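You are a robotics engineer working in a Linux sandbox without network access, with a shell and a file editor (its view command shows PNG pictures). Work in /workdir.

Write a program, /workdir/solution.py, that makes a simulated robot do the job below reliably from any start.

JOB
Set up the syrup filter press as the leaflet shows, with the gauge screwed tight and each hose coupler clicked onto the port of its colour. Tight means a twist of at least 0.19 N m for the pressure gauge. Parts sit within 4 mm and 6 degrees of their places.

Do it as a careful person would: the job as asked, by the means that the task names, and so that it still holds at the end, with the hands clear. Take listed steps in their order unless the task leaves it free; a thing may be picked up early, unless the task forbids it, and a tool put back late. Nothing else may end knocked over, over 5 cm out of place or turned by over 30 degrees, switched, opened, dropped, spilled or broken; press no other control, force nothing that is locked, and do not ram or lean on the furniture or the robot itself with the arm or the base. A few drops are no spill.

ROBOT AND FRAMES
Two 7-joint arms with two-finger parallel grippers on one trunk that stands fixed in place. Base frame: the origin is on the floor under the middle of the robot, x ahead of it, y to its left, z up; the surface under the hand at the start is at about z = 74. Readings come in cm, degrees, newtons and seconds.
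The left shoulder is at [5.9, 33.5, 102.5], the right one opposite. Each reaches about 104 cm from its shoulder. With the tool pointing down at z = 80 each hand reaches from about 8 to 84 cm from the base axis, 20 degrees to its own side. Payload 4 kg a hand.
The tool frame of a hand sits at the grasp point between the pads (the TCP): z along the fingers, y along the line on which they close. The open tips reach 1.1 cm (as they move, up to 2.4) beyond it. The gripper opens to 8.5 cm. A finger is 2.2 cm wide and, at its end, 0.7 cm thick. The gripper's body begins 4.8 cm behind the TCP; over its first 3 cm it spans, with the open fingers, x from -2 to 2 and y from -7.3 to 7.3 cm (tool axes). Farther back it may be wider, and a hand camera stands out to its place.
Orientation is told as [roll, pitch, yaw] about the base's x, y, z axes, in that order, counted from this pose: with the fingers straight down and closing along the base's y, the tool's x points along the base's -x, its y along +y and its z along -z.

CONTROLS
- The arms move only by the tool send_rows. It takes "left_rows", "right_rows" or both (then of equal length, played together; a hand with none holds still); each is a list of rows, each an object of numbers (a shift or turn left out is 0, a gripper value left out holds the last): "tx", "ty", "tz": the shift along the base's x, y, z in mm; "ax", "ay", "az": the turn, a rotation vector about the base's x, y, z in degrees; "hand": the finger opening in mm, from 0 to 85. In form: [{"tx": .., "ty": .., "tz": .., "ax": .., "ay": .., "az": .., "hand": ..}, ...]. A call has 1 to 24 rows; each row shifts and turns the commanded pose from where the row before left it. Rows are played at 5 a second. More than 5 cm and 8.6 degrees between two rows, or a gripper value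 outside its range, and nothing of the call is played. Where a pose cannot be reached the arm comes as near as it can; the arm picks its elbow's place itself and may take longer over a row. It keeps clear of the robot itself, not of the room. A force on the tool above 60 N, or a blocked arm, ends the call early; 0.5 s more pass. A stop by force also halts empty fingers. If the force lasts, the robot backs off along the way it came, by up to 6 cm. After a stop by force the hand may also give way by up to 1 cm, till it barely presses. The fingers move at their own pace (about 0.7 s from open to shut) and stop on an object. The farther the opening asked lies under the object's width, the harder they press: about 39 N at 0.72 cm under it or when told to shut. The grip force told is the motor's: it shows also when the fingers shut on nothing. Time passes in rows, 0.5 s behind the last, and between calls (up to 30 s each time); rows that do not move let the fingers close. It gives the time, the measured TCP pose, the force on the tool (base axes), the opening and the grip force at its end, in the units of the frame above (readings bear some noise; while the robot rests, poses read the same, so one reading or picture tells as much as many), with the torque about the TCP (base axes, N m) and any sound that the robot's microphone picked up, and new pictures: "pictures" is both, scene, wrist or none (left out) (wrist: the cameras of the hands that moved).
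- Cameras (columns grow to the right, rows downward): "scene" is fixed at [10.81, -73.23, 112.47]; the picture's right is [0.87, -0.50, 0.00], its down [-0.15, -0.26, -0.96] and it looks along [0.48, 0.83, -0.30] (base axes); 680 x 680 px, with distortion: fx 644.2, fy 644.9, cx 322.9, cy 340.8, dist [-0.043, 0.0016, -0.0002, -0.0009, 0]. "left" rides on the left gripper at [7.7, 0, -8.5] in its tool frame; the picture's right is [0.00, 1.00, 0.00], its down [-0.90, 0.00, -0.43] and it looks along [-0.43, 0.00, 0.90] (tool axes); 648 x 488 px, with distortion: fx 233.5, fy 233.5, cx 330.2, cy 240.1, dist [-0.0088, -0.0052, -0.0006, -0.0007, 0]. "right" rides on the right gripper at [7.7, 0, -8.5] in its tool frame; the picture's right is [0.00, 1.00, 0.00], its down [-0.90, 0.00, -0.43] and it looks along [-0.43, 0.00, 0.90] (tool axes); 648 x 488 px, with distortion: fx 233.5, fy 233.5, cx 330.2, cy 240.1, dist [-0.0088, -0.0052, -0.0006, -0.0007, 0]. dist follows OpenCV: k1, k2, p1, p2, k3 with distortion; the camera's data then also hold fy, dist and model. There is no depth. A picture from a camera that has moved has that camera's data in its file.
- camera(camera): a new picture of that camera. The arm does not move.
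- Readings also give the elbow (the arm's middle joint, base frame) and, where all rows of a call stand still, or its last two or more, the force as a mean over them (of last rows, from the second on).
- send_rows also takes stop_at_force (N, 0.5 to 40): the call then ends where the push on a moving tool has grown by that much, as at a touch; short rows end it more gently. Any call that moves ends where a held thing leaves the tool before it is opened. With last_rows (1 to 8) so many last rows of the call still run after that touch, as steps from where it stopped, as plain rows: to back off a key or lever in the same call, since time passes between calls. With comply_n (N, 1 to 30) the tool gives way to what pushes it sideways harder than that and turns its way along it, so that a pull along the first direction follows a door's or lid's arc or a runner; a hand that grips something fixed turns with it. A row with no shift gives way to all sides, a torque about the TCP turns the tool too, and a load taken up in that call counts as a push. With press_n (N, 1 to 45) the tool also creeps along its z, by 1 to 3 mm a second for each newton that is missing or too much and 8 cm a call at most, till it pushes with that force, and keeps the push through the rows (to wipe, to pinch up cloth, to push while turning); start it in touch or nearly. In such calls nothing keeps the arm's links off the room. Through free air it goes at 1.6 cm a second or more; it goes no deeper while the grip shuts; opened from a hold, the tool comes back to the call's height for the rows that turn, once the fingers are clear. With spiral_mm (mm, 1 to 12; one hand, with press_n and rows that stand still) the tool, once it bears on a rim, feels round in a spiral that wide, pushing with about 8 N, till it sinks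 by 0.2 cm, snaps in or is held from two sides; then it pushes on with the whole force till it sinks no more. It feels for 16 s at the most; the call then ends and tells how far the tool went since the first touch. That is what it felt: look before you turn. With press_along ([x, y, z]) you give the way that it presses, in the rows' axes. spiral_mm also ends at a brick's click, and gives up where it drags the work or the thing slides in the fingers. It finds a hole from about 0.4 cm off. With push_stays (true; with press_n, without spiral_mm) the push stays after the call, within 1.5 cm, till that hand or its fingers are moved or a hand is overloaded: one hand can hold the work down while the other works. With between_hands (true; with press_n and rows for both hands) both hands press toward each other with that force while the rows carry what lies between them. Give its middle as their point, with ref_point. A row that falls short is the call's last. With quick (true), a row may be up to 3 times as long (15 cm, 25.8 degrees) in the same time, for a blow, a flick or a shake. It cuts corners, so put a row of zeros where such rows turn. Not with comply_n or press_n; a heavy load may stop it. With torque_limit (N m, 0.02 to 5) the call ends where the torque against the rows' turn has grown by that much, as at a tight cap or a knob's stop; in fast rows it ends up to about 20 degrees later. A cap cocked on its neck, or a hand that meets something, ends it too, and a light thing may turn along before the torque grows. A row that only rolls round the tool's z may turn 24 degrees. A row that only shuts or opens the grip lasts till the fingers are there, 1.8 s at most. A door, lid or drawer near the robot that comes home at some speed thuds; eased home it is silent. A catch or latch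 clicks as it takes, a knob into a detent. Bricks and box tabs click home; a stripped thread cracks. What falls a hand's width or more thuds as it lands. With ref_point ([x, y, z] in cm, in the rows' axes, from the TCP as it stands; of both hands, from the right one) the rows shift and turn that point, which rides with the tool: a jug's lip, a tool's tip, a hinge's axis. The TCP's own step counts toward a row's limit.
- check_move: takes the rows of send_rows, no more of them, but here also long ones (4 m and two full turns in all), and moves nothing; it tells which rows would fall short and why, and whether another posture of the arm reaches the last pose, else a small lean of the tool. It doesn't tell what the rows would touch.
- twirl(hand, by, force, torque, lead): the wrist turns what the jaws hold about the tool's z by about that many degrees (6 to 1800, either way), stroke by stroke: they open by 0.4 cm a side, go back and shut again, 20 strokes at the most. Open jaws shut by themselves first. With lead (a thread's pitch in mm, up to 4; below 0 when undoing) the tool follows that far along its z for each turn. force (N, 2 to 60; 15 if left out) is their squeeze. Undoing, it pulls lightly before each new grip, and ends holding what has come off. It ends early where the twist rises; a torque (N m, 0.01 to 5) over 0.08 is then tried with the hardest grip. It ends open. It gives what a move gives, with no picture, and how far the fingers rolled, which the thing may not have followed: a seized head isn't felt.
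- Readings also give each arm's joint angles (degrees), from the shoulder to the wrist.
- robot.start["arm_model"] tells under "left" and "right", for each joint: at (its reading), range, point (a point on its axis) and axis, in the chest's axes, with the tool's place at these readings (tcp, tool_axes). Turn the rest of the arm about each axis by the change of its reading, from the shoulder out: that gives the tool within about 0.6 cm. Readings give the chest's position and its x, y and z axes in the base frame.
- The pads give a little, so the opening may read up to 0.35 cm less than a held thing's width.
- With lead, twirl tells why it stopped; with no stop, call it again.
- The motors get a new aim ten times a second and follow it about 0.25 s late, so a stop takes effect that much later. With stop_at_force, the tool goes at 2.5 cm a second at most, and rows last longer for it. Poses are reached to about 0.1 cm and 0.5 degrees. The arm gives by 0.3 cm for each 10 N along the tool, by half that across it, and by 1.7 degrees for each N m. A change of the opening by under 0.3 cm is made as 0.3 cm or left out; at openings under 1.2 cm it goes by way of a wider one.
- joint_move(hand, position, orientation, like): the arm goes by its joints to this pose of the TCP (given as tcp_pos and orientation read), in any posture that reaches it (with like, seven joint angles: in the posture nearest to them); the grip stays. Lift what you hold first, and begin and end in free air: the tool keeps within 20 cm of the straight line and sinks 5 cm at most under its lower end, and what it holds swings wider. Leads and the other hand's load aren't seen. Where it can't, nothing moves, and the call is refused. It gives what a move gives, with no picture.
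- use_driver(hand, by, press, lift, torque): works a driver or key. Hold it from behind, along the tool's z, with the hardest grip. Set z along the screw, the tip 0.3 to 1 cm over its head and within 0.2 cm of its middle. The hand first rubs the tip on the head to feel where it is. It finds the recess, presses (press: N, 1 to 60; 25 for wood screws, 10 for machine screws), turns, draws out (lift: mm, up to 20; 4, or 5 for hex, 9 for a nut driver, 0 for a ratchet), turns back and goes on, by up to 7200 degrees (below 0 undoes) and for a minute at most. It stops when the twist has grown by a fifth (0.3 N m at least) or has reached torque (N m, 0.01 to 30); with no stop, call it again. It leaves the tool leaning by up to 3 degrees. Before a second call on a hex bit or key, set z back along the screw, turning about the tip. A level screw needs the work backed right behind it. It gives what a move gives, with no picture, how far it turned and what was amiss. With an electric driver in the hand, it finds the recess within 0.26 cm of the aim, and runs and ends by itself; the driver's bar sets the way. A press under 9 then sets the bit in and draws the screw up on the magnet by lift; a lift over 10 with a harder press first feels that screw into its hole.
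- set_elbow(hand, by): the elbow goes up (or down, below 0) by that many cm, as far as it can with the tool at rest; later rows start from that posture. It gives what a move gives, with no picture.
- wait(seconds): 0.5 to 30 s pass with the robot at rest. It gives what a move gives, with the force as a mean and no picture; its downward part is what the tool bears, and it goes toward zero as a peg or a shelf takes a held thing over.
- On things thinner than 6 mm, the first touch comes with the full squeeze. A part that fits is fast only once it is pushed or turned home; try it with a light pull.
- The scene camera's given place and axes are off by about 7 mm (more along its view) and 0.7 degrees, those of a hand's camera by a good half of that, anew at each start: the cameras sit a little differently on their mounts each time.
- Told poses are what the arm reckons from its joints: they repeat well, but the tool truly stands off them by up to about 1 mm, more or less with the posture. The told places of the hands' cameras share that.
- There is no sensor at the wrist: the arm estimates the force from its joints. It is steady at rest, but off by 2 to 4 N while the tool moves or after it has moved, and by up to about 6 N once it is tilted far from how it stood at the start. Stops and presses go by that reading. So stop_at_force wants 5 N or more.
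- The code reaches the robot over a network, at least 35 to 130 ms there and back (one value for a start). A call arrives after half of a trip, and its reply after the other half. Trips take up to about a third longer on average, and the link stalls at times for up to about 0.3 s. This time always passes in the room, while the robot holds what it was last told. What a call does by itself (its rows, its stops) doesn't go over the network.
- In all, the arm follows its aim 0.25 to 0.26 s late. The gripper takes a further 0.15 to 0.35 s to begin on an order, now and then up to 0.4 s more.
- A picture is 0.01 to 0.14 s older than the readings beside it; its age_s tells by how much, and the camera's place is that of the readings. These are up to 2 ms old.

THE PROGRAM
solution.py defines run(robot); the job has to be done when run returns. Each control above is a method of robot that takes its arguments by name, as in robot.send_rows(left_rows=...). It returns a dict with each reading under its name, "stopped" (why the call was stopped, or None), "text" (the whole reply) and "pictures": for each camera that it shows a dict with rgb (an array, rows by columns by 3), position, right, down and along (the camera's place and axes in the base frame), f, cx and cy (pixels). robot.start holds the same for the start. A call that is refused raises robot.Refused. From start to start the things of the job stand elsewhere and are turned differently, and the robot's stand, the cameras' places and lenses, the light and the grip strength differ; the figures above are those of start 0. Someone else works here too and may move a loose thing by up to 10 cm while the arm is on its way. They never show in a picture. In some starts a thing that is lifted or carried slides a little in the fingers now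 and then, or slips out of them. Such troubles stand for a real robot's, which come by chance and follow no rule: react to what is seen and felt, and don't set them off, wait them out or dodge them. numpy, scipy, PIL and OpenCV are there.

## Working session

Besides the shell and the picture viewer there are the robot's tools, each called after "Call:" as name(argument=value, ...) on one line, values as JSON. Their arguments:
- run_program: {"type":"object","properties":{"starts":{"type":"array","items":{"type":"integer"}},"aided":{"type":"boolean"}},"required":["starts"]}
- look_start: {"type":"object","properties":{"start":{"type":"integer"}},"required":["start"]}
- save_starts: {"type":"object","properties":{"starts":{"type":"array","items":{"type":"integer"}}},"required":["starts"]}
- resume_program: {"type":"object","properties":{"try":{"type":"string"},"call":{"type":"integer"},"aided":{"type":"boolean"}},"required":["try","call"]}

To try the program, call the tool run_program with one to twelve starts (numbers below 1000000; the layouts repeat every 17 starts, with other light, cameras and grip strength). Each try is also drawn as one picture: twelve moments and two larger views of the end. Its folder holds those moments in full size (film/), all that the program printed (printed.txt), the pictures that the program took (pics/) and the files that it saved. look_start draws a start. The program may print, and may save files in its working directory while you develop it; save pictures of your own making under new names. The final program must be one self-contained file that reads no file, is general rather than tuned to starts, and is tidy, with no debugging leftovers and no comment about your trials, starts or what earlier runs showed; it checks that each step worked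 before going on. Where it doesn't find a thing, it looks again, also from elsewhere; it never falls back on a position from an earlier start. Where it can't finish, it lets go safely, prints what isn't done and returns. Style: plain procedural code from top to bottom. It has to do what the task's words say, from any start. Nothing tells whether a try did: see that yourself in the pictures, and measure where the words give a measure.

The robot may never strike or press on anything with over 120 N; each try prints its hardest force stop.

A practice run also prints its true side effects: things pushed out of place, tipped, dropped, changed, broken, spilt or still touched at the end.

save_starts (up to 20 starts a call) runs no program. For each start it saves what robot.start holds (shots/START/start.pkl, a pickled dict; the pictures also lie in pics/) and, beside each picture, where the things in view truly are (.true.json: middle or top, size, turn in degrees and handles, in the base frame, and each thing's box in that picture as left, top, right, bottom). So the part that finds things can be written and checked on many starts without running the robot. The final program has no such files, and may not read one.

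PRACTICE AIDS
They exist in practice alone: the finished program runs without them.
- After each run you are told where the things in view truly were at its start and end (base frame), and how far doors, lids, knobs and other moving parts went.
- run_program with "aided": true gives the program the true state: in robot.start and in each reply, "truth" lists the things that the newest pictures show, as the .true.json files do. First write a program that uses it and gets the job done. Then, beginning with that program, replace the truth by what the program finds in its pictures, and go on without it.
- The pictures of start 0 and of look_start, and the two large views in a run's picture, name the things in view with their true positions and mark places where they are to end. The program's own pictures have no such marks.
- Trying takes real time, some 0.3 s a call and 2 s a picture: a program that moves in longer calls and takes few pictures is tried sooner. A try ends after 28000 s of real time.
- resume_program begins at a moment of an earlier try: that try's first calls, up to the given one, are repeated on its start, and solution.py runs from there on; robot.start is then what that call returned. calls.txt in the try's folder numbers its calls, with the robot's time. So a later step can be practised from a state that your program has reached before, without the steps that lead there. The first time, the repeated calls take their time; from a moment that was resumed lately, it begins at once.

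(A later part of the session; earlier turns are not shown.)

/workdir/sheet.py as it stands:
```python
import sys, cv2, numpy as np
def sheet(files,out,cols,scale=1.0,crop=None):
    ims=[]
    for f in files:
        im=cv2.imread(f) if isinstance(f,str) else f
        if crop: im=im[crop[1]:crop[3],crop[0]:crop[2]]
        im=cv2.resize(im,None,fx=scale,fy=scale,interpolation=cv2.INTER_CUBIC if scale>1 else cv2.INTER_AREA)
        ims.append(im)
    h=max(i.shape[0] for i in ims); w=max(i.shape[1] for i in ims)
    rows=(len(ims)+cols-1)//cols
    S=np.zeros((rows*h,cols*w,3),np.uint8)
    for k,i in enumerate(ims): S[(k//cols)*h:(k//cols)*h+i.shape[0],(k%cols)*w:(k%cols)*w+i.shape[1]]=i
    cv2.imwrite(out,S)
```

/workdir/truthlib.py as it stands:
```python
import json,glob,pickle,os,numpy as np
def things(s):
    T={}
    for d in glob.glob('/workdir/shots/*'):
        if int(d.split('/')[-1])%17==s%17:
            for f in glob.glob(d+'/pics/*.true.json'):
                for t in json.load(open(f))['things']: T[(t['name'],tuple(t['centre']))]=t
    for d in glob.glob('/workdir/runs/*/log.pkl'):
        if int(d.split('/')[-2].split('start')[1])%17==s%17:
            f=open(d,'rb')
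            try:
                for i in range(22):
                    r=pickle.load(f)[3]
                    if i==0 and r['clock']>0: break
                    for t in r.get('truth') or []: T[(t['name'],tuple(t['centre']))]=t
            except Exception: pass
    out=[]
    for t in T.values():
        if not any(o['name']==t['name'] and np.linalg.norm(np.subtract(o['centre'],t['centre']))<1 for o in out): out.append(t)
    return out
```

Call:
run_program(starts=[63,64,65,66,67,68,69,70,71,72,73,74], aided=false)

```text
start 63: the program ran to its end; ended at 1061 s after 511 calls; force stops 0; side effects: none; picture: runs/025_start63/film.png
truly, at the start (base frame, cm): filter press stand middle [67.9, 0.5, 87.5], turned -87.0 degrees; filter frame middle [69.2, 40.2, 80.6], turned -67.0 degrees; waffle plate middle [66.3, -23.5, 81.3], turned -66.0 degrees; filter frame middle [71.2, 35.6, 80.6], turned -67.0 degrees; waffle plate middle [68.3, -28.1, 81.3], turned -66.0 degrees; filter frame middle [73.2, 31.0, 80.6], turned -67.0 degrees; waffle plate middle [70.3, -32.7, 81.3], turned -66.0 degrees; filter frame middle [75.1, 26.4, 80.6], turned -67.0 degrees; end plate middle [67.3, 44.8, 81.3], turned -67.0 degrees; closing wedge middle [72.3, -37.2, 82.0], turned -66.0 degrees; pressure gauge middle [55.9, 19.5, 75.5], turned 122.0 degrees; hose coupler middle [80.8, -17.2, 75.1], turned 86.0 degrees; hose coupler middle [55.0, -2.5, 75.1], turned -44.0 degrees; slotted holder middle [69.3, -30.4, 76.5], turned -66.0 degrees; slotted holder middle [71.2, 35.6, 76.5], turned -67.0 degrees
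truly, at the end (base frame, cm): filter press stand middle [67.9, 0.5, 87.5], turned -87.0 degrees; filter frame middle [68.0, -4.4, 81.8], turned -87.0 degrees; waffle plate middle [67.8, 3.6, 82.5], turned -87.0 degrees; filter frame middle [68.0, -1.2, 81.8], turned -87.0 degrees; waffle plate middle [67.9, 0.4, 82.5], turned 93.0 degrees; filter frame middle [67.8, 2.0, 81.8], turned -87.0 degrees; waffle plate middle [68.1, -2.8, 82.5], turned 93.0 degrees; filter frame middle [67.6, 5.2, 81.8], turned -87.0 degrees; end plate middle [68.2, -6.2, 82.5], turned -87.0 degrees; closing wedge middle [68.4, -8.2, 83.2], turned 93.0 degrees; pressure gauge middle [67.3, 10.8, 101.8], turned -109.0 degrees; hose coupler middle [62.1, 10.5, 87.7], turned -126.0 degrees; hose coupler middle [72.5, 11.1, 87.7], turned 88.0 degrees

start 64: the program ran to its end; ended at 852 s after 415 calls; force stops 0; side effects: none; picture: runs/025_start64/film.png
truly, at the start (base frame, cm): filter press stand middle [48.4, 7.5, 87.5], turned 90.0 degrees; filter frame middle [54.7, 41.5, 80.6], turned -119.0 degrees; waffle plate middle [43.4, -13.1, 81.3], turned -90.0 degrees; filter frame middle [52.3, 37.2, 80.6], turned -119.0 degrees; waffle plate middle [43.4, -18.1, 81.3], turned -90.0 degrees; filter frame middle [49.9, 32.8, 80.6], turned -119.0 degrees; waffle plate middle [43.4, -23.1, 81.3], turned -90.0 degrees; filter frame middle [47.5, 28.4, 80.6], turned -119.0 degrees; end plate middle [57.1, 45.9, 81.3], turned -119.0 degrees; closing wedge middle [43.4, -28.1, 82.0], turned -90.0 degrees; pressure gauge middle [35.3, 14.9, 75.5], turned 74.0 degrees; hose coupler middle [50.3, -39.6, 75.1], turned 148.0 degrees; hose coupler middle [31.7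, -28.4, 75.1], turned -124.0 degrees; slotted holder middle [43.4, -20.6, 76.5], turned -90.0 degrees; press leaflet middle [73.6, 6.5, 95.3], turned -92.0 degrees; slotted holder middle [52.3, 37.2, 76.5], turned -119.0 degrees
truly, at the end (base frame, cm): filter press stand middle [48.5, 7.5, 87.5], turned 90.0 degrees; filter frame middle [48.6, 12.5, 81.8], turned -90.0 degrees; waffle plate middle [48.4, 4.4, 82.5], turned -90.0 degrees; filter frame middle [48.5, 9.2, 81.8], turned -90.0 degrees; waffle plate middle [48.5, 7.6, 82.5], turned -90.0 degrees; filter frame middle [48.5, 6.0, 81.8], turned -90.0 degrees; waffle plate middle [48.5, 10.8, 82.5], turned -90.0 degrees; filter frame middle [48.5, 2.8, 81.8], turned -90.0 degrees; end plate middle [48.6, 14.3, 82.5], turned -90.0 degrees; closing wedge middle [48.5, 16.3, 83.2], turned -91.0 degrees; pressure gauge middle [48.4, -2.8, 101.8], turned 136.0 degrees; hose coupler middle [53.6, -2.8, 87.7], turned 60.0 degrees; hose coupler middle [43.2, -2.8, 87.7], turned -141.0 degrees; slotted holder middle [43.4, -20.6, 76.5], turned -90.0 degrees; slotted holder middle [52.3, 37.2, 76.5], turned -119.0 degrees

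start 65: the program ran to its end; ended at 843 s after 400 calls; force stops 0; side effects: none; picture: runs/025_start65/film.png
truly, at the start (base frame, cm): filter press stand middle [51.0, 7.3, 87.5], turned -93.0 degrees; filter frame middle [43.1, 41.6, 80.6], turned -61.0 degrees; waffle plate middle [49.0, -19.1, 81.3], turned -93.0 degrees; filter frame middle [45.5, 37.3, 80.6], turned -61.0 degrees; waffle plate middle [48.8, -24.1, 81.3], turned -93.0 degrees; filter frame middle [47.9, 32.9, 80.6], turned -61.0 degrees; waffle plate middle [48.6, -29.1, 81.3], turned -93.0 degrees; filter frame middle [50.3, 28.5, 80.6], turned -61.0 degrees; end plate middle [40.7, 46.0, 81.3], turned -61.0 degrees; closing wedge middle [48.3, -34.1, 82.0], turned -93.0 degrees; pressure gauge middle [37.6, 11.6, 75.5], turned 47.0 degrees; hose coupler middle [50.9, -10.6, 75.1], turned -24.0 degrees; hose coupler middle [38.3, -1.8, 75.1], turned 74.0 degrees; press leaflet middle [73.4, 1.7, 95.3], turned -89.0 degrees; slotted holder middle [48.7, -26.6, 76.5], turned -93.0 degrees; slotted holder middle [45.5, 37.3, 76.5], turned -61.0 degrees
truly, at the end (base frame, cm): filter press stand middle [51.0, 7.3, 87.5], turned -93.0 degrees; filter frame middle [50.8, 2.4, 81.8], turned -93.0 degrees; waffle plate middle [51.2, 10.4, 82.5], turned -93.0 degrees; filter frame middle [50.9, 5.5, 81.8], turned -93.0 degrees; waffle plate middle [51.0, 7.1, 82.5], turned -93.0 degrees; filter frame middle [51.1, 8.7, 81.8], turned -93.0 degrees; waffle plate middle [50.9, 4.0, 82.5], turned -93.0 degrees; filter frame middle [51.3, 12.0, 81.8], turned 87.0 degrees; end plate middle [50.8, 0.6, 82.5], turned -93.0 degrees; closing wedge middle [50.6, -1.4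, 83.2], turned -93.0 degrees; pressure gauge middle [51.5, 17.6, 101.8], turned 156.0 degrees; hose coupler middle [46.3, 17.8, 87.7], turned -136.0 degrees; hose coupler middle [56.7, 17.3, 87.7], turned -102.0 degrees; slotted holder middle [45.5, 37.3, 76.5], turned -61.0 degrees; slotted holder middle [48.7, -26.6, 76.5], turned -93.0 degrees

start 66: the program ran to its end; ended at 753 s after 362 calls; force stops 0; side effects: none; picture: runs/025_start66/film.png
truly, at the start (base frame, cm): filter press stand middle [47.3, -3.9, 87.5], turned 85.0 degrees; filter frame middle [50.2, 35.6, 80.6], turned -96.0 degrees; waffle plate middle [46.8, -25.9, 81.3], turned -72.0 degrees; filter frame middle [49.7, 30.6, 80.6], turned -96.0 degrees; waffle plate middle [48.4, -30.6, 81.3], turned -72.0 degrees; filter frame middle [49.1, 25.7, 80.6], turned -96.0 degrees; waffle plate middle [50.0, -35.4, 81.3], turned -72.0 degrees; filter frame middle [48.6, 20.7, 80.6], turned -96.0 degrees; end plate middle [50.7, 40.6, 81.3], turned -96.0 degrees; closing wedge middle [51.6, -40.1, 82.0], turned -72.0 degrees; pressure gauge middle [31.3, 23.1, 75.5], turned 21.0 degrees; hose coupler middle [46.6, -52.7, 75.1], turned 163.0 degrees; hose coupler middle [30.7, 2.2, 75.1], turned 176.0 degrees; slotted holder middle [49.2, -33.0, 76.5], turned -72.0 degrees; press leaflet middle [67.8, -4.7, 95.3], turned -90.0 degrees; slotted holder middle [49.7, 30.6, 76.5], turned -96.0 degrees
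truly, at the end (base frame, cm): filter press stand middle [47.3, -3.9, 87.5], turned 85.0 degrees; filter frame middle [47.7, 1.0, 81.8], turned -95.0 degrees; waffle plate middle [47.0, -7.0, 82.5], turned -95.0 degrees; filter frame middle [47.4, -2.2, 81.8], turned -95.0 degrees; waffle plate middle [47.3, -3.8, 82.5], turned -95.0 degrees; filter frame middle [47.2, -5.4, 81.8], turned -95.0 degrees; waffle plate middle [47.6, -0.6, 82.5], turned -95.0 degrees; filter frame middle [46.9, -8.6, 81.8], turned -95.0 degrees; end plate middle [47.8, 2.8, 82.5], turned -94.0 degrees; closing wedge middle [48.0, 4.9, 83.2], turned -95.0 degrees; pressure gauge middle [46.4, -14.2, 101.8], turned 46.0 degrees; hose coupler middle [51.6, -14.6, 87.7], turned 82.0 degrees; hose coupler middle [41.2, -13.7, 87.7], turned 107.0 degrees; slotted holder middle [49.2, -33.0, 76.5], turned -72.0 degrees

start 67: the program ran to its end; ended at 779 s after 370 calls; force stops 0; side effects: none; picture: runs/025_start67/film.png
truly, at the start (base frame, cm): filter press stand middle [49.0, 45.7, 87.5], turned -87.0 degrees; filter frame middle [56.3, 85.8, 80.6], turned -106.0 degrees; waffle plate middle [48.8, 20.3, 81.3], turned -112.0 degrees; filter frame middle [54.9, 81.0, 80.6], turned -106.0 degrees; waffle plate middle [46.9, 15.6, 81.3], turned -112.0 degrees; filter frame middle [53.6, 76.2, 80.6], turned -106.0 degrees; waffle plate middle [45.1, 11.0, 81.3], turned -112.0 degrees; filter frame middle [52.2, 71.4, 80.6], turned -106.0 degrees; end plate middle [57.7, 90.6, 81.3], turned -106.0 degrees; closing wedge middle [43.2, 6.3, 82.0], turned -112.0 degrees; pressure gauge middle [35.4, 40.2, 75.5], turned 42.0 degrees; hose coupler middle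 [39.7, 28.6, 75.1], turned 9.0 degrees; hose coupler middle [57.7, 26.8, 75.1], turned -113.0 degrees; slotted holder middle [46.0, 13.3, 76.5], turned -112.0 degrees; press leaflet middle [70.3, 46.2, 95.3], turned -92.0 degrees
truly, at the end (base frame, cm): filter press stand middle [49.0, 45.7, 87.5], turned -87.0 degrees; filter frame middle [49.2, 40.8, 81.8], turned -87.0 degrees; waffle plate middle [48.8, 48.8, 82.5], turned -87.0 degrees; filter frame middle [49.1, 44.0, 81.8], turned -87.0 degrees; waffle plate middle [49.0, 45.6, 82.5], turned -87.0 degrees; filter frame middle [48.9, 47.2, 81.8], turned 93.0 degrees; waffle plate middle [49.1, 42.4, 82.5], turned -87.0 degrees; filter frame middle [48.7, 50.4, 81.8], turned -87.0 degrees; end plate middle [49.2, 39.0, 82.5], turned 93.0 degrees; closing wedge middle [49.4, 36.9, 83.2], turned -88.0 degrees; pressure gauge middle [48.5, 56.0, 101.8], turned 116.0 degrees; hose coupler middle [43.3, 55.7, 87.7], turned 117.0 degrees; hose coupler middle [53.7, 56.2, 87.7], turned 98.0 degrees; slotted holder middle [54.9, 81.0, 76.5], turned -106.0 degrees

start 68: the program ran to its end; ended at 1022 s after 508 calls; force stops 0; side effects: none; picture: runs/025_start68/film.png
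truly, at the start (base frame, cm): filter press stand middle [54.9, 4.0, 87.5], turned -85.0 degrees; filter frame middle [48.2, 39.8, 80.6], turned -62.0 degrees; waffle plate middle [56.5, -16.6, 81.3], turned -82.0 degrees; filter frame middle [50.5, 35.4, 80.6], turned -62.0 degrees; waffle plate middle [57.2, -21.5, 81.3], turned -82.0 degrees; filter frame middle [52.9, 31.0, 80.6], turned -62.0 degrees; waffle plate middle [57.9, -26.5, 81.3], turned -82.0 degrees; filter frame middle [55.2, 26.6, 80.6], turned -62.0 degrees; end plate middle [45.8, 44.2, 81.3], turned -62.0 degrees; closing wedge middle [58.7, -31.4, 82.0], turned -82.0 degrees; pressure gauge middle [40.0, 14.2, 75.5], turned -29.0 degrees; hose coupler middle [39.5, 0.8, 75.1], turned 104.0 degrees; hose coupler middle [45.7, -26.4, 75.1], turned -92.0 degrees; press leaflet middle [74.6, 5.9, 95.3], turned -87.0 degrees; slotted holder middle [50.5, 35.4, 76.5], turned -62.0 degrees; slotted holder middle [57.6, -24.0, 76.5], turned -82.0 degrees
truly, at the end (base frame, cm): filter press stand middle [54.9, 4.0, 87.5], turned -85.0 degrees; filter frame middle [55.5, -1.1, 81.8], turned -85.0 degrees; waffle plate middle [54.7, 7.0, 82.5], turned -85.0 degrees; filter frame middle [55.2, 2.2, 81.8], turned -85.0 degrees; waffle plate middle [55.0, 3.8, 82.5], turned -85.0 degrees; filter frame middle [54.9, 5.4, 81.8], turned -85.0 degrees; waffle plate middle [55.3, 0.6, 82.5], turned -85.0 degrees; filter frame middle [54.5, 8.6, 81.8], turned -85.0 degrees; end plate middle [55.5, -2.9, 82.5], turned -85.0 degrees; closing wedge middle [55.8, -5.0, 83.2], turned -85.0 degrees; pressure gauge middle [40.0, 14.2, 75.5], turned -29.0 degrees; hose coupler middle [48.8, 13.7, 87.7], turned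 155.0 degrees; hose coupler middle [45.7, -26.4, 75.1], turned -92.0 degrees; slotted holder middle [50.5, 35.4, 76.5], turned -62.0 degrees

start 69: the program ran to its end; ended at 931 s after 448 calls; force stops 0; side effects: none; picture: runs/025_start69/film.png
truly, at the start (base frame, cm): filter press stand middle [48.1, 4.2, 87.5], turned -80.0 degrees; filter frame middle [57.5, 42.3, 80.6], turned -115.0 degrees; waffle plate middle [54.3, -18.3, 81.3], turned -86.0 degrees; filter frame middle [55.4, 37.8, 80.6], turned -115.0 degrees; waffle plate middle [54.6, -23.3, 81.3], turned -86.0 degrees; filter frame middle [53.3, 33.3, 80.6], turned -115.0 degrees; waffle plate middle [54.9, -28.3, 81.3], turned -86.0 degrees; filter frame middle [51.1, 28.8, 80.6], turned -115.0 degrees; end plate middle [59.7, 46.8, 81.3], turned -115.0 degrees; closing wedge middle [55.3, -33.3, 82.0], turned -86.0 degrees; pressure gauge middle [39.2, 36.7, 75.5], turned -151.0 degrees; hose coupler middle [41.4, -17.0, 75.1], turned -180.0 degrees; hose coupler middle [38.0, -21.6, 75.1], turned 16.0 degrees; press leaflet middle [73.1, 4.5, 95.3], turned -88.0 degrees; slotted holder middle [54.8, -25.8, 76.5], turned -86.0 degrees; slotted holder middle [55.4, 37.8, 76.5], turned -115.0 degrees
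truly, at the end (base frame, cm): filter press stand middle [48.0, 4.2, 87.5], turned -79.0 degrees; filter frame middle [49.0, -0.6, 81.8], turned -79.0 degrees; waffle plate middle [47.5, 7.2, 82.5], turned -79.0 degrees; filter frame middle [48.4, 2.5, 81.8], turned -79.0 degrees; waffle plate middle [48.1, 4.1, 82.5], turned -79.0 degrees; filter frame middle [47.7, 5.6, 81.8], turned -79.0 degrees; waffle plate middle [48.7, 0.9, 82.5], turned -79.0 degrees; filter frame middle [47.1, 8.8, 81.8], turned -79.0 degrees; end plate middle [49.3, -2.4, 82.5], turned 101.0 degrees; closing wedge middle [49.7, -4.4, 83.2], turned -79.0 degrees; pressure gauge middle [46.1, 14.3, 101.8], turned -81.0 degrees; hose coupler middle [41.0, 13.3, 87.7], turned -124.0 degrees; hose coupler middle [51.2, 15.3, 87.7], turned 67.0 degrees; slotted holder middle [54.8, -25.7, 76.5], turned -87.0 degrees

start 70: the program ran to its end; ended at 727 s after 348 calls; force stops 0; side effects: none; picture: runs/025_start70/film.png
truly, at the start (base frame, cm): filter press stand middle [51.3, 1.8, 87.5], turned -90.0 degrees; filter frame middle [48.9, 39.7, 80.6], turned -103.0 degrees; waffle plate middle [50.6, -21.3, 81.3], turned -119.0 degrees; filter frame middle [47.8, 34.8, 80.6], turned -103.0 degrees; waffle plate middle [48.2, -25.7, 81.3], turned -119.0 degrees; filter frame middle [46.6, 30.0, 80.6], turned -103.0 degrees; waffle plate middle [45.8, -30.1, 81.3], turned -119.0 degrees; filter frame middle [45.5, 25.1, 80.6], turned -103.0 degrees; end plate middle [50.0, 44.6, 81.3], turned -103.0 degrees; closing wedge middle [43.4, -34.4, 82.0], turned -119.0 degrees; pressure gauge middle [38.4, 14.4, 75.5], turned -153.0 degrees; hose coupler middle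 [40.5, -45.3, 75.1], turned -74.0 degrees; hose coupler middle [34.0, -22.0, 75.1], turned -26.0 degrees; press leaflet middle [72.0, -4.3, 95.3], turned -97.0 degrees; slotted holder middle [47.0, -27.9, 76.5], turned -119.0 degrees; slotted holder middle [47.8, 34.8, 76.5], turned -103.0 degrees
truly, at the end (base frame, cm): filter press stand middle [51.3, 1.8, 87.5], turned -90.0 degrees; filter frame middle [51.4, -3.2, 81.8], turned -90.0 degrees; waffle plate middle [51.3, 4.8, 82.5], turned -90.0 degrees; filter frame middle [51.3, 0.0, 81.8], turned -90.0 degrees; waffle plate middle [51.3, 1.6, 82.5], turned -90.0 degrees; filter frame middle [51.4, 3.2, 81.8], turned -90.0 degrees; waffle plate middle [51.3, -1.6, 82.5], turned -90.0 degrees; filter frame middle [51.3, 6.4, 81.8], turned -90.0 degrees; end plate middle [51.5, -5.0, 82.5], turned -90.0 degrees; closing wedge middle [51.4, -7.0, 83.2], turned -90.0 degrees; pressure gauge middle [51.2, 12.0, 101.8], turned -63.0 degrees; hose coupler middle [46.0, 12.0, 87.7], turned 150.0 degrees; hose coupler middle [56.4, 12.1, 87.7], turned 76.0 degrees; slotted holder middle [47.8, 34.8, 76.5], turned -103.0 degrees; slotted holder middle [47.0, -27.9, 76.5], turned -119.0 degrees

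start 71: the program ran to its end; ended at 737 s after 340 calls; force stops 0; side effects: none; picture: runs/025_start71/film.png
truly, at the start (base frame, cm): filter press stand middle [48.2, 3.0, 87.5], turned -94.0 degrees; filter frame middle [64.1, 38.1, 80.6], turned -120.0 degrees; waffle plate middle [54.7, -25.9, 81.3], turned -120.0 degrees; filter frame middle [61.6, 33.7, 80.6], turned -120.0 degrees; waffle plate middle [52.2, -30.2, 81.3], turned -120.0 degrees; filter frame middle [59.1, 29.4, 80.6], turned -120.0 degrees; waffle plate middle [49.7, -34.5, 81.3], turned -120.0 degrees; filter frame middle [56.6, 25.0, 80.6], turned -120.0 degrees; end plate middle [66.5, 42.4, 81.3], turned -120.0 degrees; closing wedge middle [47.1, -38.8, 82.0], turned -120.0 degrees; pressure gauge middle [35.8, -13.6, 75.5], turned -35.0 degrees; hose coupler middle [43.9, -15.5, 75.1], turned 47.0 degrees; hose coupler middle [37.0, -27.0, 75.1], turned 64.0 degrees; slotted holder middle [50.9, -32.3, 76.5], turned -120.0 degrees; press leaflet middle [74.0, -0.9, 95.3], turned -97.0 degrees; slotted holder middle [61.6, 33.7, 76.5], turned -120.0 degrees
truly, at the end (base frame, cm): filter press stand middle [48.2, 3.0, 87.5], turned -94.0 degrees; filter frame middle [47.8, -2.0, 81.8], turned -94.0 degrees; waffle plate middle [48.5, 6.0, 82.5], turned -94.0 degrees; filter frame middle [48.1, 1.2, 81.8], turned -94.0 degrees; waffle plate middle [48.2, 2.8, 82.5], turned -94.0 degrees; filter frame middle [48.3, 4.4, 81.8], turned -94.0 degrees; waffle plate middle [47.9, -0.4, 82.5], turned -94.0 degrees; filter frame middle [48.6, 7.6, 81.8], turned -94.0 degrees; end plate middle [47.7, -3.8, 82.5], turned -95.0 degrees; closing wedge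 middle [47.5, -5.8, 83.2], turned -95.0 degrees; pressure gauge middle [49.0, 13.2, 101.8], turned 76.0 degrees; hose coupler middle [43.8, 13.6, 87.7], turned -125.0 degrees; hose coupler middle [54.1, 12.8, 87.7], turned -65.0 degrees

start 72: the program ran to its end; ended at 815 s after 415 calls; force stops 0; side effects: none; picture: runs/025_start72/film.png
truly, at the start (base frame, cm): filter press stand middle [67.6, 4.9, 87.5], turned 112.0 degrees; filter frame middle [76.3, 42.9, 80.6], turned -95.0 degrees; waffle plate middle [72.7, -20.7, 81.3], turned -95.0 degrees; filter frame middle [76.0, 37.9, 80.6], turned -95.0 degrees; waffle plate middle [72.3, -25.7, 81.3], turned -95.0 degrees; filter frame middle [75.6, 32.9, 80.6], turned -95.0 degrees; waffle plate middle [71.8, -30.7, 81.3], turned -95.0 degrees; filter frame middle [75.2, 27.9, 80.6], turned -95.0 degrees; end plate middle [76.7, 47.8, 81.3], turned -95.0 degrees; closing wedge middle [71.4, -35.6, 82.0], turned -95.0 degrees; pressure gauge middle [63.2, 36.7, 75.5], turned -105.0 degrees; hose coupler middle [56.4, -36.9, 75.1], turned -94.0 degrees; hose coupler middle [57.8, -21.8, 75.1], turned 133.0 degrees; slotted holder middle [72.1, -28.2, 76.5], turned -95.0 degrees
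truly, at the end (base frame, cm): filter press stand middle [67.6, 4.9, 87.5], turned 112.0 degrees; filter frame middle [65.7, 9.5, 81.8], turned 112.0 degrees; waffle plate middle [68.7, 2.1, 82.5], turned -68.0 degrees; filter frame middle [66.9, 6.5, 81.8], turned 112.0 degrees; waffle plate middle [67.5, 5.0, 82.5], turned -68.0 degrees; filter frame middle [68.2, 3.6, 81.8], turned -68.0 degrees; waffle plate middle [66.3, 8.0, 82.5], turned -68.0 degrees; filter frame middle [69.3, 0.6, 81.8], turned -68.0 degrees; end plate middle [65.0, 11.2, 82.5], turned 112.0 degrees; closing wedge middle [64.3, 13.1, 83.2], turned -68.0 degrees; pressure gauge middle [71.5, -4.6, 101.8], turned -162.0 degrees; hose coupler middle [76.3, -2.6, 87.7], turned -98.0 degrees; hose coupler middle [66.7, -6.6, 87.7], turned -82.0 degrees

start 73: the program ran to its end; ended at 948 s after 463 calls; force stops 0; side effects: none; picture: runs/025_start73/film.png
truly, at the start (base frame, cm): filter press stand middle [44.5, -6.6, 87.5], turned -93.0 degrees; filter frame middle [53.1, 29.4, 80.6], turned -114.0 degrees; waffle plate middle [49.6, -35.0, 81.3], turned -119.0 degrees; filter frame middle [51.0, 24.8, 80.6], turned -114.0 degrees; waffle plate middle [47.1, -39.3, 81.3], turned -119.0 degrees; filter frame middle [49.0, 20.2, 80.6], turned -114.0 degrees; waffle plate middle [44.7, -43.7, 81.3], turned -119.0 degrees; filter frame middle [47.0, 15.6, 80.6], turned -114.0 degrees; end plate middle [55.1, 33.9, 81.3], turned -114.0 degrees; closing wedge middle [42.3, -48.1, 82.0], turned -119.0 degrees; pressure gauge middle [31.6, -4.0, 75.5], turned 140.0 degrees; hose coupler middle [28.6, -19.8, 75.1], turned 180.0 degrees; hose coupler middle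 [51.6, -23.0, 75.1], turned 175.0 degrees; press leaflet middle [65.1, -8.7, 95.3], turned -93.0 degrees; slotted holder middle [51.0, 24.8, 76.5], turned -114.0 degrees; slotted holder middle [45.9, -41.5, 76.5], turned -119.0 degrees
truly, at the end (base frame, cm): filter press stand middle [44.5, -6.6, 87.5], turned -93.0 degrees; filter frame middle [44.2, -11.5, 81.8], turned -93.0 degrees; waffle plate middle [44.7, -3.5, 82.5], turned -93.0 degrees; filter frame middle [44.3, -8.3, 81.8], turned -93.0 degrees; waffle plate middle [44.5, -6.7, 82.5], turned -93.0 degrees; filter frame middle [44.6, -5.1, 81.8], turned -93.0 degrees; waffle plate middle [44.4, -9.9, 82.5], turned -93.0 degrees; filter frame middle [44.8, -1.9, 81.8], turned -93.0 degrees; end plate middle [44.1, -13.3, 82.5], turned -93.0 degrees; closing wedge middle [44.0, -15.3, 83.2], turned -93.0 degrees; pressure gauge middle [45.0, 3.7, 101.8], turned 122.0 degrees; hose coupler middle [39.9, 4.0, 87.7], turned 66.0 degrees; hose coupler middle [50.2, 3.4, 87.7], turned -158.0 degrees; slotted holder middle [51.0, 24.8, 76.5], turned -114.0 degrees

start 74: the program ran to its end; ended at 802 s after 380 calls; force stops 0; side effects: none; picture: runs/025_start74/film.png
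truly, at the start (base frame, cm): filter press stand middle [46.8, 4.6, 87.5], turned -88.0 degrees; filter frame middle [50.7, 40.4, 80.6], turned -120.0 degrees; waffle plate middle [51.0, -24.5, 81.3], turned -69.0 degrees; filter frame middle [48.2, 36.1, 80.6], turned -120.0 degrees; waffle plate middle [52.8, -29.1, 81.3], turned -69.0 degrees; filter frame middle [45.7, 31.8, 80.6], turned -120.0 degrees; waffle plate middle [54.6, -33.8, 81.3], turned -69.0 degrees; filter frame middle [43.1, 27.5, 80.6], turned -120.0 degrees; end plate middle [53.3, 44.7, 81.3], turned -120.0 degrees; closing wedge middle [56.3, -38.5, 82.0], turned -69.0 degrees; pressure gauge middle [37.5, -13.5, 75.5], turned 112.0 degrees; hose coupler middle [56.0, -15.5, 75.1], turned 97.0 degrees; hose coupler middle [39.8, -20.6, 75.1], turned 102.0 degrees; press leaflet middle [69.2, 2.0, 95.3], turned -93.0 degrees; slotted holder middle [48.2, 36.1, 76.5], turned -120.0 degrees; slotted holder middle [53.7, -31.5, 76.5], turned -69.0 degrees
truly, at the end (base frame, cm): filter press stand middle [46.8, 4.6, 87.5], turned -88.0 degrees; filter frame middle [47.0, -0.5, 81.8], turned 92.0 degrees; waffle plate middle [46.7, 7.6, 82.5], turned -88.0 degrees; filter frame middle [46.9, 2.8, 81.8], turned -88.0 degrees; waffle plate middle [46.8, 4.4, 82.5], turned -88.0 degrees; filter frame middle [46.8, 6.0, 81.8], turned -88.0 degrees; waffle plate middle [46.9, 1.2, 82.5], turned -88.0 degrees; filter frame middle [46.6, 9.2, 81.8], turned -88.0 degrees; end plate middle [47.1, -2.3, 82.5], turned 93.0 degrees; closing wedge middle [47.2, -4.3, 83.2], turned -87.0 degrees; pressure gauge middle [46.4, 14.8, 101.8], turned -138.0 degrees; hose coupler middle [41.2, 14.6,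 87.7], turned 119.0 degrees; hose coupler middle [51.6, 15.0, 87.7], turned 76.0 degrees; slotted holder middle [48.2, 36.1, 76.5], turned -120.0 degrees; slotted holder middle [53.7, -31.5, 76.5], turned -69.0 degrees
```

```bash
cd /workdir && for s in 63 64 65 66 67 68 69 70 71 72 73 74; do echo "== $s"; ./pr 025_start$s 'AGAIN|MOVED|Not done|is set up|NOTE|left the tool|short|thud|cpu' 220; done
```

```text
== 63
AGAIN frame
AGAIN frame
AGAIN frame
AGAIN red coupler
AGAIN red coupler
AGAIN red coupler
AGAIN red coupler
AGAIN green coupler
The press is set up.
cpu 84 wall 1093
== 64
   #108 234.5 send_ l  [52.57, 37.39, 92.75] [0.0, -0.1, 61.2] F [-3.1, 1.2, 0.0] T [-0.18, -0.37, 0.0] w 0.0 stopped in row 6: the held thing left the tool
AGAIN frame
MOVED stand 0.15 nan [ 1.5 10.   0. ] [-0.  0. -2.]
AGAIN end plate
The press is set up.
cpu 57 wall 853
== 65
AGAIN red coupler
AGAIN green coupler
AGAIN gauge
The press is set up.
cpu 55 wall 884
== 66
AGAIN red coupler
The press is set up.
cpu 38 wall 762
== 67
AGAIN green coupler
The press is set up.
cpu 44 wall 842
== 68
   #46 108.3 send_ r  [56.5, -17.3, 92.89] [-0.1, -0.1, 98.5] F [-0.7, 1.9, -0.6] T [-0.24, -0.09, -0.19] w 0.0 stopped in row 7: the held thing left the tool
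AGAIN waffle
   #152 316.9 send_ r  [57.93, -27.17, 92.46] [-0.1, 0.2, 98.2] F [0.5, 0.9, -0.7] T [-0.14, 0.05, -0.29] w 0.0 stopped in row 6: the held thing left the tool
AGAIN waffle
AGAIN green coupler
AGAIN green coupler
AGAIN green coupler
AGAIN green coupler
AGAIN green coupler
AGAIN green coupler
AGAIN green coupler
AGAIN green coupler
AGAIN green coupler
AGAIN green coupler
AGAIN green coupler
Not done: green coupler, gauge
cpu 67 wall 881
== 69
AGAIN waffle
MOVED stand 0.06 0.81 [ 0.  -0.7  0. ] [0. 0. 0.]
   #405 796.4 send_ r {'torque_limit': 0.6} [46.04, 14.12, 103.5] [0.3, 31.8, -165.3] F [3.8, 3.1, 3.2] T [-0.37, -0.3, 0.02] w 4.16 right hand out of reach, approached as far as the arm can: row 19 (row 19: the arm woul
   #410 812.5 send_ r {'torque_limit': 0.6} [46.1, 14.15, 103.69] [0.2, 32.1, -167.8] F [1.7, 2.8, 2.7] T [-0.36, -0.31, -0.08] w 4.16 right hand out of reach, approached as far as the arm can: row 19 (row 19: the arm wo
   #415 828.5 send_ r {'torque_limit': 0.6} [46.06, 14.17, 103.6] [0.2, 31.7, -164.0] F [2.8, 1.5, 2.8] T [-0.17, -0.46, 0.01] w 4.16 right hand out of reach, approached as far as the arm can: row 19 (row 19: the arm wou
   #420 844.3 send_ r {'torque_limit': 0.6} [45.88, 14.12, 103.68] [0.3, 31.7, -165.5] F [-0.9, 2.7, 2.7] T [-0.32, -0.41, 0.17] w 4.16 right hand out of reach, approached as far as the arm can: row 19 (row 19: the arm w
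   #425 860.1 send_ r {'torque_limit': 0.6} [45.87, 14.11, 103.5] [0.0, 31.3, -164.7] F [-1.5, 2.0, 1.1] T [0.04, -0.06, 0.01] w 4.19 right hand out of reach, approached as far as the arm can: row 19 (row 19: the arm wou
   #430 877.0 send_ r {'torque_limit': 0.6} [45.78, 14.05, 103.71] [0.3, 31.7, -160.6] F [-2.2, -1.4, 4.3] T [0.05, 0.12, -0.01] w 4.19 right hand out of reach, approached as far as the arm can: row 18 (row 18: the arm w
   #435 892.6 send_ r {'torque_limit': 0.6} [45.7, 14.06, 103.5] [0.0, 31.5, -167.9] F [-3.4, -3.2, 1.6] T [0.01, -0.13, 0.25] w 4.12 right hand out of reach, approached as far as the arm can: row 19 (row 19: the arm wou
The press is set up.
cpu 44 wall 969
== 70
The press is set up.
cpu 34 wall 748
== 71
The press is set up.
cpu 31 wall 748
== 72
AGAIN frame
AGAIN waffle
AGAIN end plate
The press is set up.
cpu 34 wall 838
== 73
AGAIN green coupler
AGAIN green coupler
   #364 724.9 send_ l  [34.17, -1.48, 90.76] [0.0, 9.9, -140.1] F [0.9, 0.3, -0.6] T [-0.37, 0.2, -0.22] w 2.24 stopped in row 7: the held thing left the tool
AGAIN gauge
The press is set up.
cpu 64 wall 965
== 74
AGAIN red coupler
The press is set up.
cpu 44 wall 806
```

```bash
cd /workdir && cat seg pr; grep -n 'green coupler\|red coupler' runs/025_start68/printed.txt | cut -c1-200 | head -50
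```

```text
#!/bin/bash
# seg run from to [width]
./pr $1 . 400 | sed 's/ T \[[^]]*\]//; s/send_ //; s/stop_at_force/saf/; s/ the force on the tool changed.*/ force/; s/  */ /g' | awk -v a=$2 -v b=$3 '/^ #[0-9]/{n=substr($1,2)+0} n>=a && n<=b' | cut -c1-${4:-170}
#!/bin/bash
# pr run [grep-pattern]
sed 's/ q \[[^]]*\]//; s/; the commanded pose.*//; s/ (\(left\|right\) hand)//' /workdir/runs/$1/printed.txt | grep -E "${2:-.}" | cut -c1-${3:-230}
24:glimpse red coupler [ 39.47   0.86  75.15 -87.66 -20.39 103.1 ] edge 0.46 col 1.0
26:glimpse green coupler [ 45.63 -26.43  75.15  90.    -0.79 -90.5 ] edge 0.44 col 1.0
312:found red coupler [ 39.43   0.85  75.15 -86.74 -23.99 105.46] edge 0.38 col 1.0
315:track red coupler [ 39.34   0.81  75.15 -85.1  -29.28 108.99] edge 0.43 col 1.0
316:PLAN red coupler r2.3/60:1.1
321:track red coupler [ 39.43   0.77  75.15 -86.97 -23.16 104.91] edge 0.42 col 1.0
335:held red coupler [ 48.67  13.82  90.89   0.29  -0.21 -24.69] edge 0.39 col 0.54
351:found green coupler [ 45.54 -25.64  76.29  -0.    -0.     0.  ] edge 0.44 col 0.94
354:track green coupler [ 45.68 -24.22  75.15 -89.99   1.47  89.06] edge 0.46 col 0.94
355:PLAN green coupler l2.3/-70:1.2
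364:track green coupler [ 45.68 -24.25  75.15 -90.    -0.81  90.52] edge 0.31 col 0.95
371:found green coupler [ 45.6  -25.47  76.29  -0.    -0.     6.  ] edge 0.47 col 0.91
374:track green coupler [ 45.67 -24.22  75.15 -89.99   1.33  89.16] edge 0.46 col 0.85
375:AGAIN green coupler
376:PLAN green coupler l2.3/-70:1.2
382:track green coupler [ 45.68 -24.6   75.15 -89.97  -2.48  91.58] edge 0.25 col 1.0
389:found green coupler [ 45.61 -25.43  76.29  -0.    -0.     1.5 ] edge 0.46 col 0.85
392:track green coupler [ 45.72 -24.25  75.15 -89.81   5.88  86.25] edge 0.46 col 0.94
393:AGAIN green coupler
394:PLAN green coupler l2.3/-70:1.2
400:track green coupler [ 45.69 -24.6   75.15 -89.99   1.49  89.05] edge 0.24 col 0.94
407:found green coupler [ 45.61 -25.33  76.29  -0.    -0.    -6.  ] edge 0.5 col 0.98
411:track green coupler [ 45.66 -24.24  75.15 -90.     0.73  89.54] edge 0.45 col 0.94
412:AGAIN green coupler
413:PLAN green coupler l2.3/-70:1.2
419:track green coupler [ 45.67 -24.59  75.15 -89.95  -2.87  91.83] edge 0.24 col 1.0
426:found green coupler [ 45.68 -24.28  75.15 -89.95   3.06  88.05] edge 0.4 col 0.99
429:track green coupler [ 45.7  -24.26  75.15 -89.93   3.43  87.82] edge 0.45 col 0.85
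430:AGAIN green coupler
431:PLAN green coupler l2.3/-70:1.2
437:track green coupler [ 45.61 -24.64  75.15 -89.53  -9.19  95.86] edge 0.2 col 1.0
444:found green coupler [ 45.61 -25.46  76.29  -0.    -0.     6.  ] edge 0.47 col 0.85
447:track green coupler [ 45.67 -24.23  75.15 -89.99   1.14  89.27] edge 0.46 col 0.85
448:AGAIN green coupler
449:PLAN green coupler l2.3/-70:1.2
455:track green coupler [ 45.66 -24.27  75.15 -90.    -0.93  90.59] edge 0.29 col 1.0
462:found green coupler [ 45.6  -25.33  76.29  -0.    -0.    -6.  ] edge 0.49 col 1.0
465:track green coupler [ 45.68 -24.23  75.15 -89.98   1.98  88.74] edge 0.46 col 0.85
466:AGAIN green coupler
467:PLAN green coupler l2.3/-70:1.2
473:track green coupler [ 45.68 -24.6   75.15 -89.98  -1.68  91.07] edge 0.22 col 1.0
480:found green coupler [ 45.59 -25.29  76.29  -0.    -0.    -6.  ] edge 0.48 col 1.0
483:track green coupler [ 45.7  -24.23  75.15 -89.95   2.96  88.11] edge 0.46 col 1.0
484:AGAIN green coupler
485:PLAN green coupler l2.3/-70:1.2
491:track green coupler [ 45.63 -24.62  75.15 -89.46  -9.83  96.27] edge 0.19 col 1.0
498:found green coupler [ 45.64 -25.36  76.29  -0.    -0.    -3.  ] edge 0.49 col 0.86
501:track green coupler [ 45.68 -24.23  75.15 -89.95   2.91  88.15] edge 0.46 col 0.97
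502:AGAIN green coupler
503:PLAN green coupler l2.3/-70:1.2
```

```bash
cd /workdir && cat off.py
```

```text
"""offline helpers: load the sources, logs; draw"""
import glob, pickle, time, sys, os
src=''.join(open(f).read() for f in sorted(glob.glob('/workdir/src/*.py')))
open('/workdir/tmp/_all.py','w').write(src)
exec(compile(src,'/workdir/tmp/_all.py','exec'),globals())
np.set_printoptions(precision=2,suppress=True,linewidth=200)
from sheet import sheet
import truthlib
def load(d):
    out=[]
    if not os.path.exists(d+'/log.pkl'): d=glob.glob(f'/workdir/runs/{d}')[0]
    with open(d+'/log.pkl','rb') as f:
        while True:
            try: e=pickle.load(f)
            except Exception: break
            r=e[3]
            for c,p in (r.get('pictures') or {}).items(): p['rgb']=cv2.imdecode(p['rgb'],1)[:,:,::-1]
            out.append(e)
    return out
class Fake:
    Refused=Exception
    def __init__(s,start): s.start=start
def draw(view,items=None,scale=2,crop=None):
    im=cv2.resize(view.rgb.astype(np.uint8)[:,:,::-1],None,fx=scale,fy=scale,interpolation=cv2.INTER_CUBIC).copy()
    items=S.things if items is None else items
    for it in items:
        world=gather(others(it)+[it,view.gripper])
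        try: _,at,_=seen_edges(view,it,world,sample_step(it)/1.5)
        except ValueError: continue
        for u,v in (at+0.5)*scale-0.5: cv2.circle(im,(int(round(u*8)),int(round(v*8))),5,(255,0,255),-1,cv2.LINE_AA,3)
    if crop is not None:
        c=(pixels(projection(view),np.array([crop[0]]))[0]*scale).astype(int); h=crop[1]
        im=cv2.copyMakeBorder(im,h,h,h,h,0); c=np.clip(c,0,[im.shape[1]-2*h,im.shape[0]-2*h]); im=im[c[1]:c[1]+2*h,c[0]:c[0]+2*h]
    return im
def truth_world(s):
    """fills S.things from the saved truth of a layout"""
    begin(Fake(pickle.load(open(f'/workdir/shots/{s%17}/start.pkl','rb'))))
    T=truthlib.things(s); nc=0
    st=[t for t in T if 'stand' in t['name']][0]
    S.stand=thing('stand',frame((*st['centre'][:2],74),st['yaw'])); S.things.append(S.stand)
    lf=[t for t in T if 'leaflet' in t['name']] or [dict(centre=[st['centre'][0]+25.5,st['centre'][1]],yaw=-90)]
    base=frame((*lf[0]['centre'][:2],74),lf[0]['yaw']+90)@frame((-9.63,0,0))
    S.things+=[thing('plinth',base),thing('leaflet',base@LEAFLET_ON_PLINTH)]
    for t in T:
        c=t['centre']
        if t['name'] in ('end plate','closing wedge'):
            rack='frame rack' if t['name']=='end plate' else 'waffle rack'; P=frame((*c[:2],74),t['yaw'])@frame((10 if rack=='frame rack' else -7.5,0,0))
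            S.things.append(thing(rack.replace('rack','holder'),P))
            S.things+=[thing(k,P@frame(sl)) for sl,k in zip(slots(rack),RACKS[rack])]
        if 'gauge' in t['name']: S.things.append(thing('gauge',frame((*c[:2],74))))
        if 'coupler' in t['name']:
            S.things.append(thing(COUPLERS[nc],frame((*c[:2],75.14),t['yaw'])@frame((-2.3,0,0),0,90))); nc+=1
def restore(st):
    S.things=[thing(k,p.copy()) for k,p in st['things']]; S.mount=dict(st['mount'])
    if S.things: S.stand=S.things[0]
def views_of(L):
    """(index in log, view) for each camera call"""
    out=[]; last=L[0][3]
    for i,(n,name,k,r,st) in enumerate(L):
        if name=='camera' and k['camera']!='scene': out.append((i,make_view(k['camera'],{**last,'pictures':r['pictures']})))
        elif 'left_tcp_pos' in r: last=r
    return out
def show(d,which,cols=3,scale=1,over=True):
    L=load(d); begin(Fake(L[0][3])); V=dict(views_of(L)); ims=[]
    for i in which:
        restore(L[min(i+1,len(L)-1)][4]); ims.append(draw(V[i],None if over else [],scale=scale))
    sheet(ims,'/workdir/tmp/s.png',cols)
def zoom(d,which,kind,cols=3,scale=4,half=220,over=True):
    L=load(d); begin(Fake(L[0][3])); V=dict(views_of(L)); ims=[]
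    for i in which:
        restore(L[min(i+1,len(L)-1)][4]); v=V[i]
        it=min([t for t in S.things if t.kind==kind],key=lambda t:norm(t.pose[:3,3]-v.gripper.pose[:3,3]))
        ims.append(draw(v,None if over else [],scale=scale,crop=(apply(it.pose,(0,0,8 if kind in THICK else 2)),half)))
    sheet(ims,'/workdir/tmp/s.png',cols)
def state_at(d,i):
    """S as it was after call i"""
    L=load(d); begin(Fake(L[0][3])); restore(L[min(i+1,len(L)-1)][4])
    S.reply=[e[3] for e in L[:i+1] if 'left_tcp_pos' in e[3]][-1]; S.aim={h:tool_pose(h) for h in HANDS}
    inside = lambda t: (abs(in_stand(t)[:2, 3]) < (12, 7)).all()
    S.stack = sorted([t for t in S.things if t.kind in THICK and inside(t) and t.pose[2, 3] < 77], key=lambda t: in_stand(t)[0, 3])
    S.fitted = [t for t in S.things if t.kind in COUPLERS and inside(t) and t.pose[2, 3] < 86]
    return L
def nearest(hand): return min([t for t in S.things if t.kind in COLOUR],key=lambda t:norm(apply(t.pose,(0,0,10 if t.kind in THICK else 2))-tool_pose(hand)[:3,3]))
def entries(d):
    f=open(d+'/log.pkl','rb')
    while True:
        try: yield pickle.load(f)
        except Exception: return
def dirs(args): return [x for a in args for x in sorted(glob.glob('/workdir/runs/'+a))]
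def decode(r):
    return {c:{**p,'rgb':cv2.imdecode(p['rgb'],1)[:,:,::-1]} for c,p in r['pictures'].items()}
def middle_of(p): return apply(p.pose,(0,0,(TALL.get(p.kind) or {'gauge':3.07,'stand':27}.get(p.kind,4.58))/2))
def truth_for(p,truth):
    c=[t for t in truth if t['name']==_NAMES[p.kind]]
    return min(c,key=lambda t:norm(middle_of(p)-t['centre'])) if c else None
def set_stack():
    inside = lambda t: (abs(in_stand(t)[:2, 3]) < (12, 7)).all()
    S.stack = sorted([t for t in S.things if t.kind in THICK and inside(t) and t.pose[2, 3] < 77], key=lambda t: in_stand(t)[0, 3])
    S.fitted = [t for t in S.things if t.kind in COUPLERS and inside(t) and t.pose[2, 3] < 86]
def looks(d):
    """yields (n, hand, reply with pictures, truth) with S restored to before the look"""
    for n,name,k,r,st in entries(d):
        if n==0: begin(Fake(r))
        if 'left_tcp_pos' in r: S.reply=r
        for h in HANDS:
            if name=='send_rows' and k.get(h+'_rows',[{}])[0].get('hand')==0: S.lifted_by=tool_pose(h)
        if name=='camera' and k['camera']!='scene' and len(st['things'])>8:
            restore(st); set_stack(); yield n,k['camera'],(lambda: make_view(k['camera'],{**S.reply,'pictures':decode(r)})),r.get('truth')
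def case_views(c):
    begin(Fake(c['start'])); restore(c['state']); set_stack()
    corners = np.vstack([apply(t.pose, skin(t.solids, 30)) for t in S.things]); S.ground = cv2.convexHull(corners[:, :2].astype(np.float32))
    return [make_view(h,{**r,'pictures':decode(r)}) for h,r in c['views']]
def full_state(d,i=None):
    """S at call i (the last if None), with ground and slots; returns log"""
    L=load(d); i=len(L)-2 if i is None else i
    begin(Fake(L[0][3])); first=[e[4] for e in L if len(e[4]['things'])>12][0]; restore(first)
    ground=cv2.convexHull(np.vstack([apply(t.pose, skin(t.solids, 30)) for t in S.things])[:,:2].astype(np.float32)); was=S.things
    restore(L[min(i+1,len(L)-1)][4]); S.ground=ground
    S.reply=[e[3] for e in L[:i+1] if 'left_tcp_pos' in e[3]][-1]; S.aim={h:tool_pose(h) for h in HANDS}
    set_stack(); S.stack=[t for t in S.stack if lean(t.pose)<10]
    for t in others(*S.stack):
        if t.kind in THICK and lean(t.pose)>10:
            free=[w for w in was if w.kind==t.kind and all(norm(w.pose[:3,3]-o.pose[:3,3])>1 for o in S.things if o.kind==t.kind)]
            t.slot=max(free,key=lambda w:norm(in_stand(w)[:3,3])).pose
    return L
```

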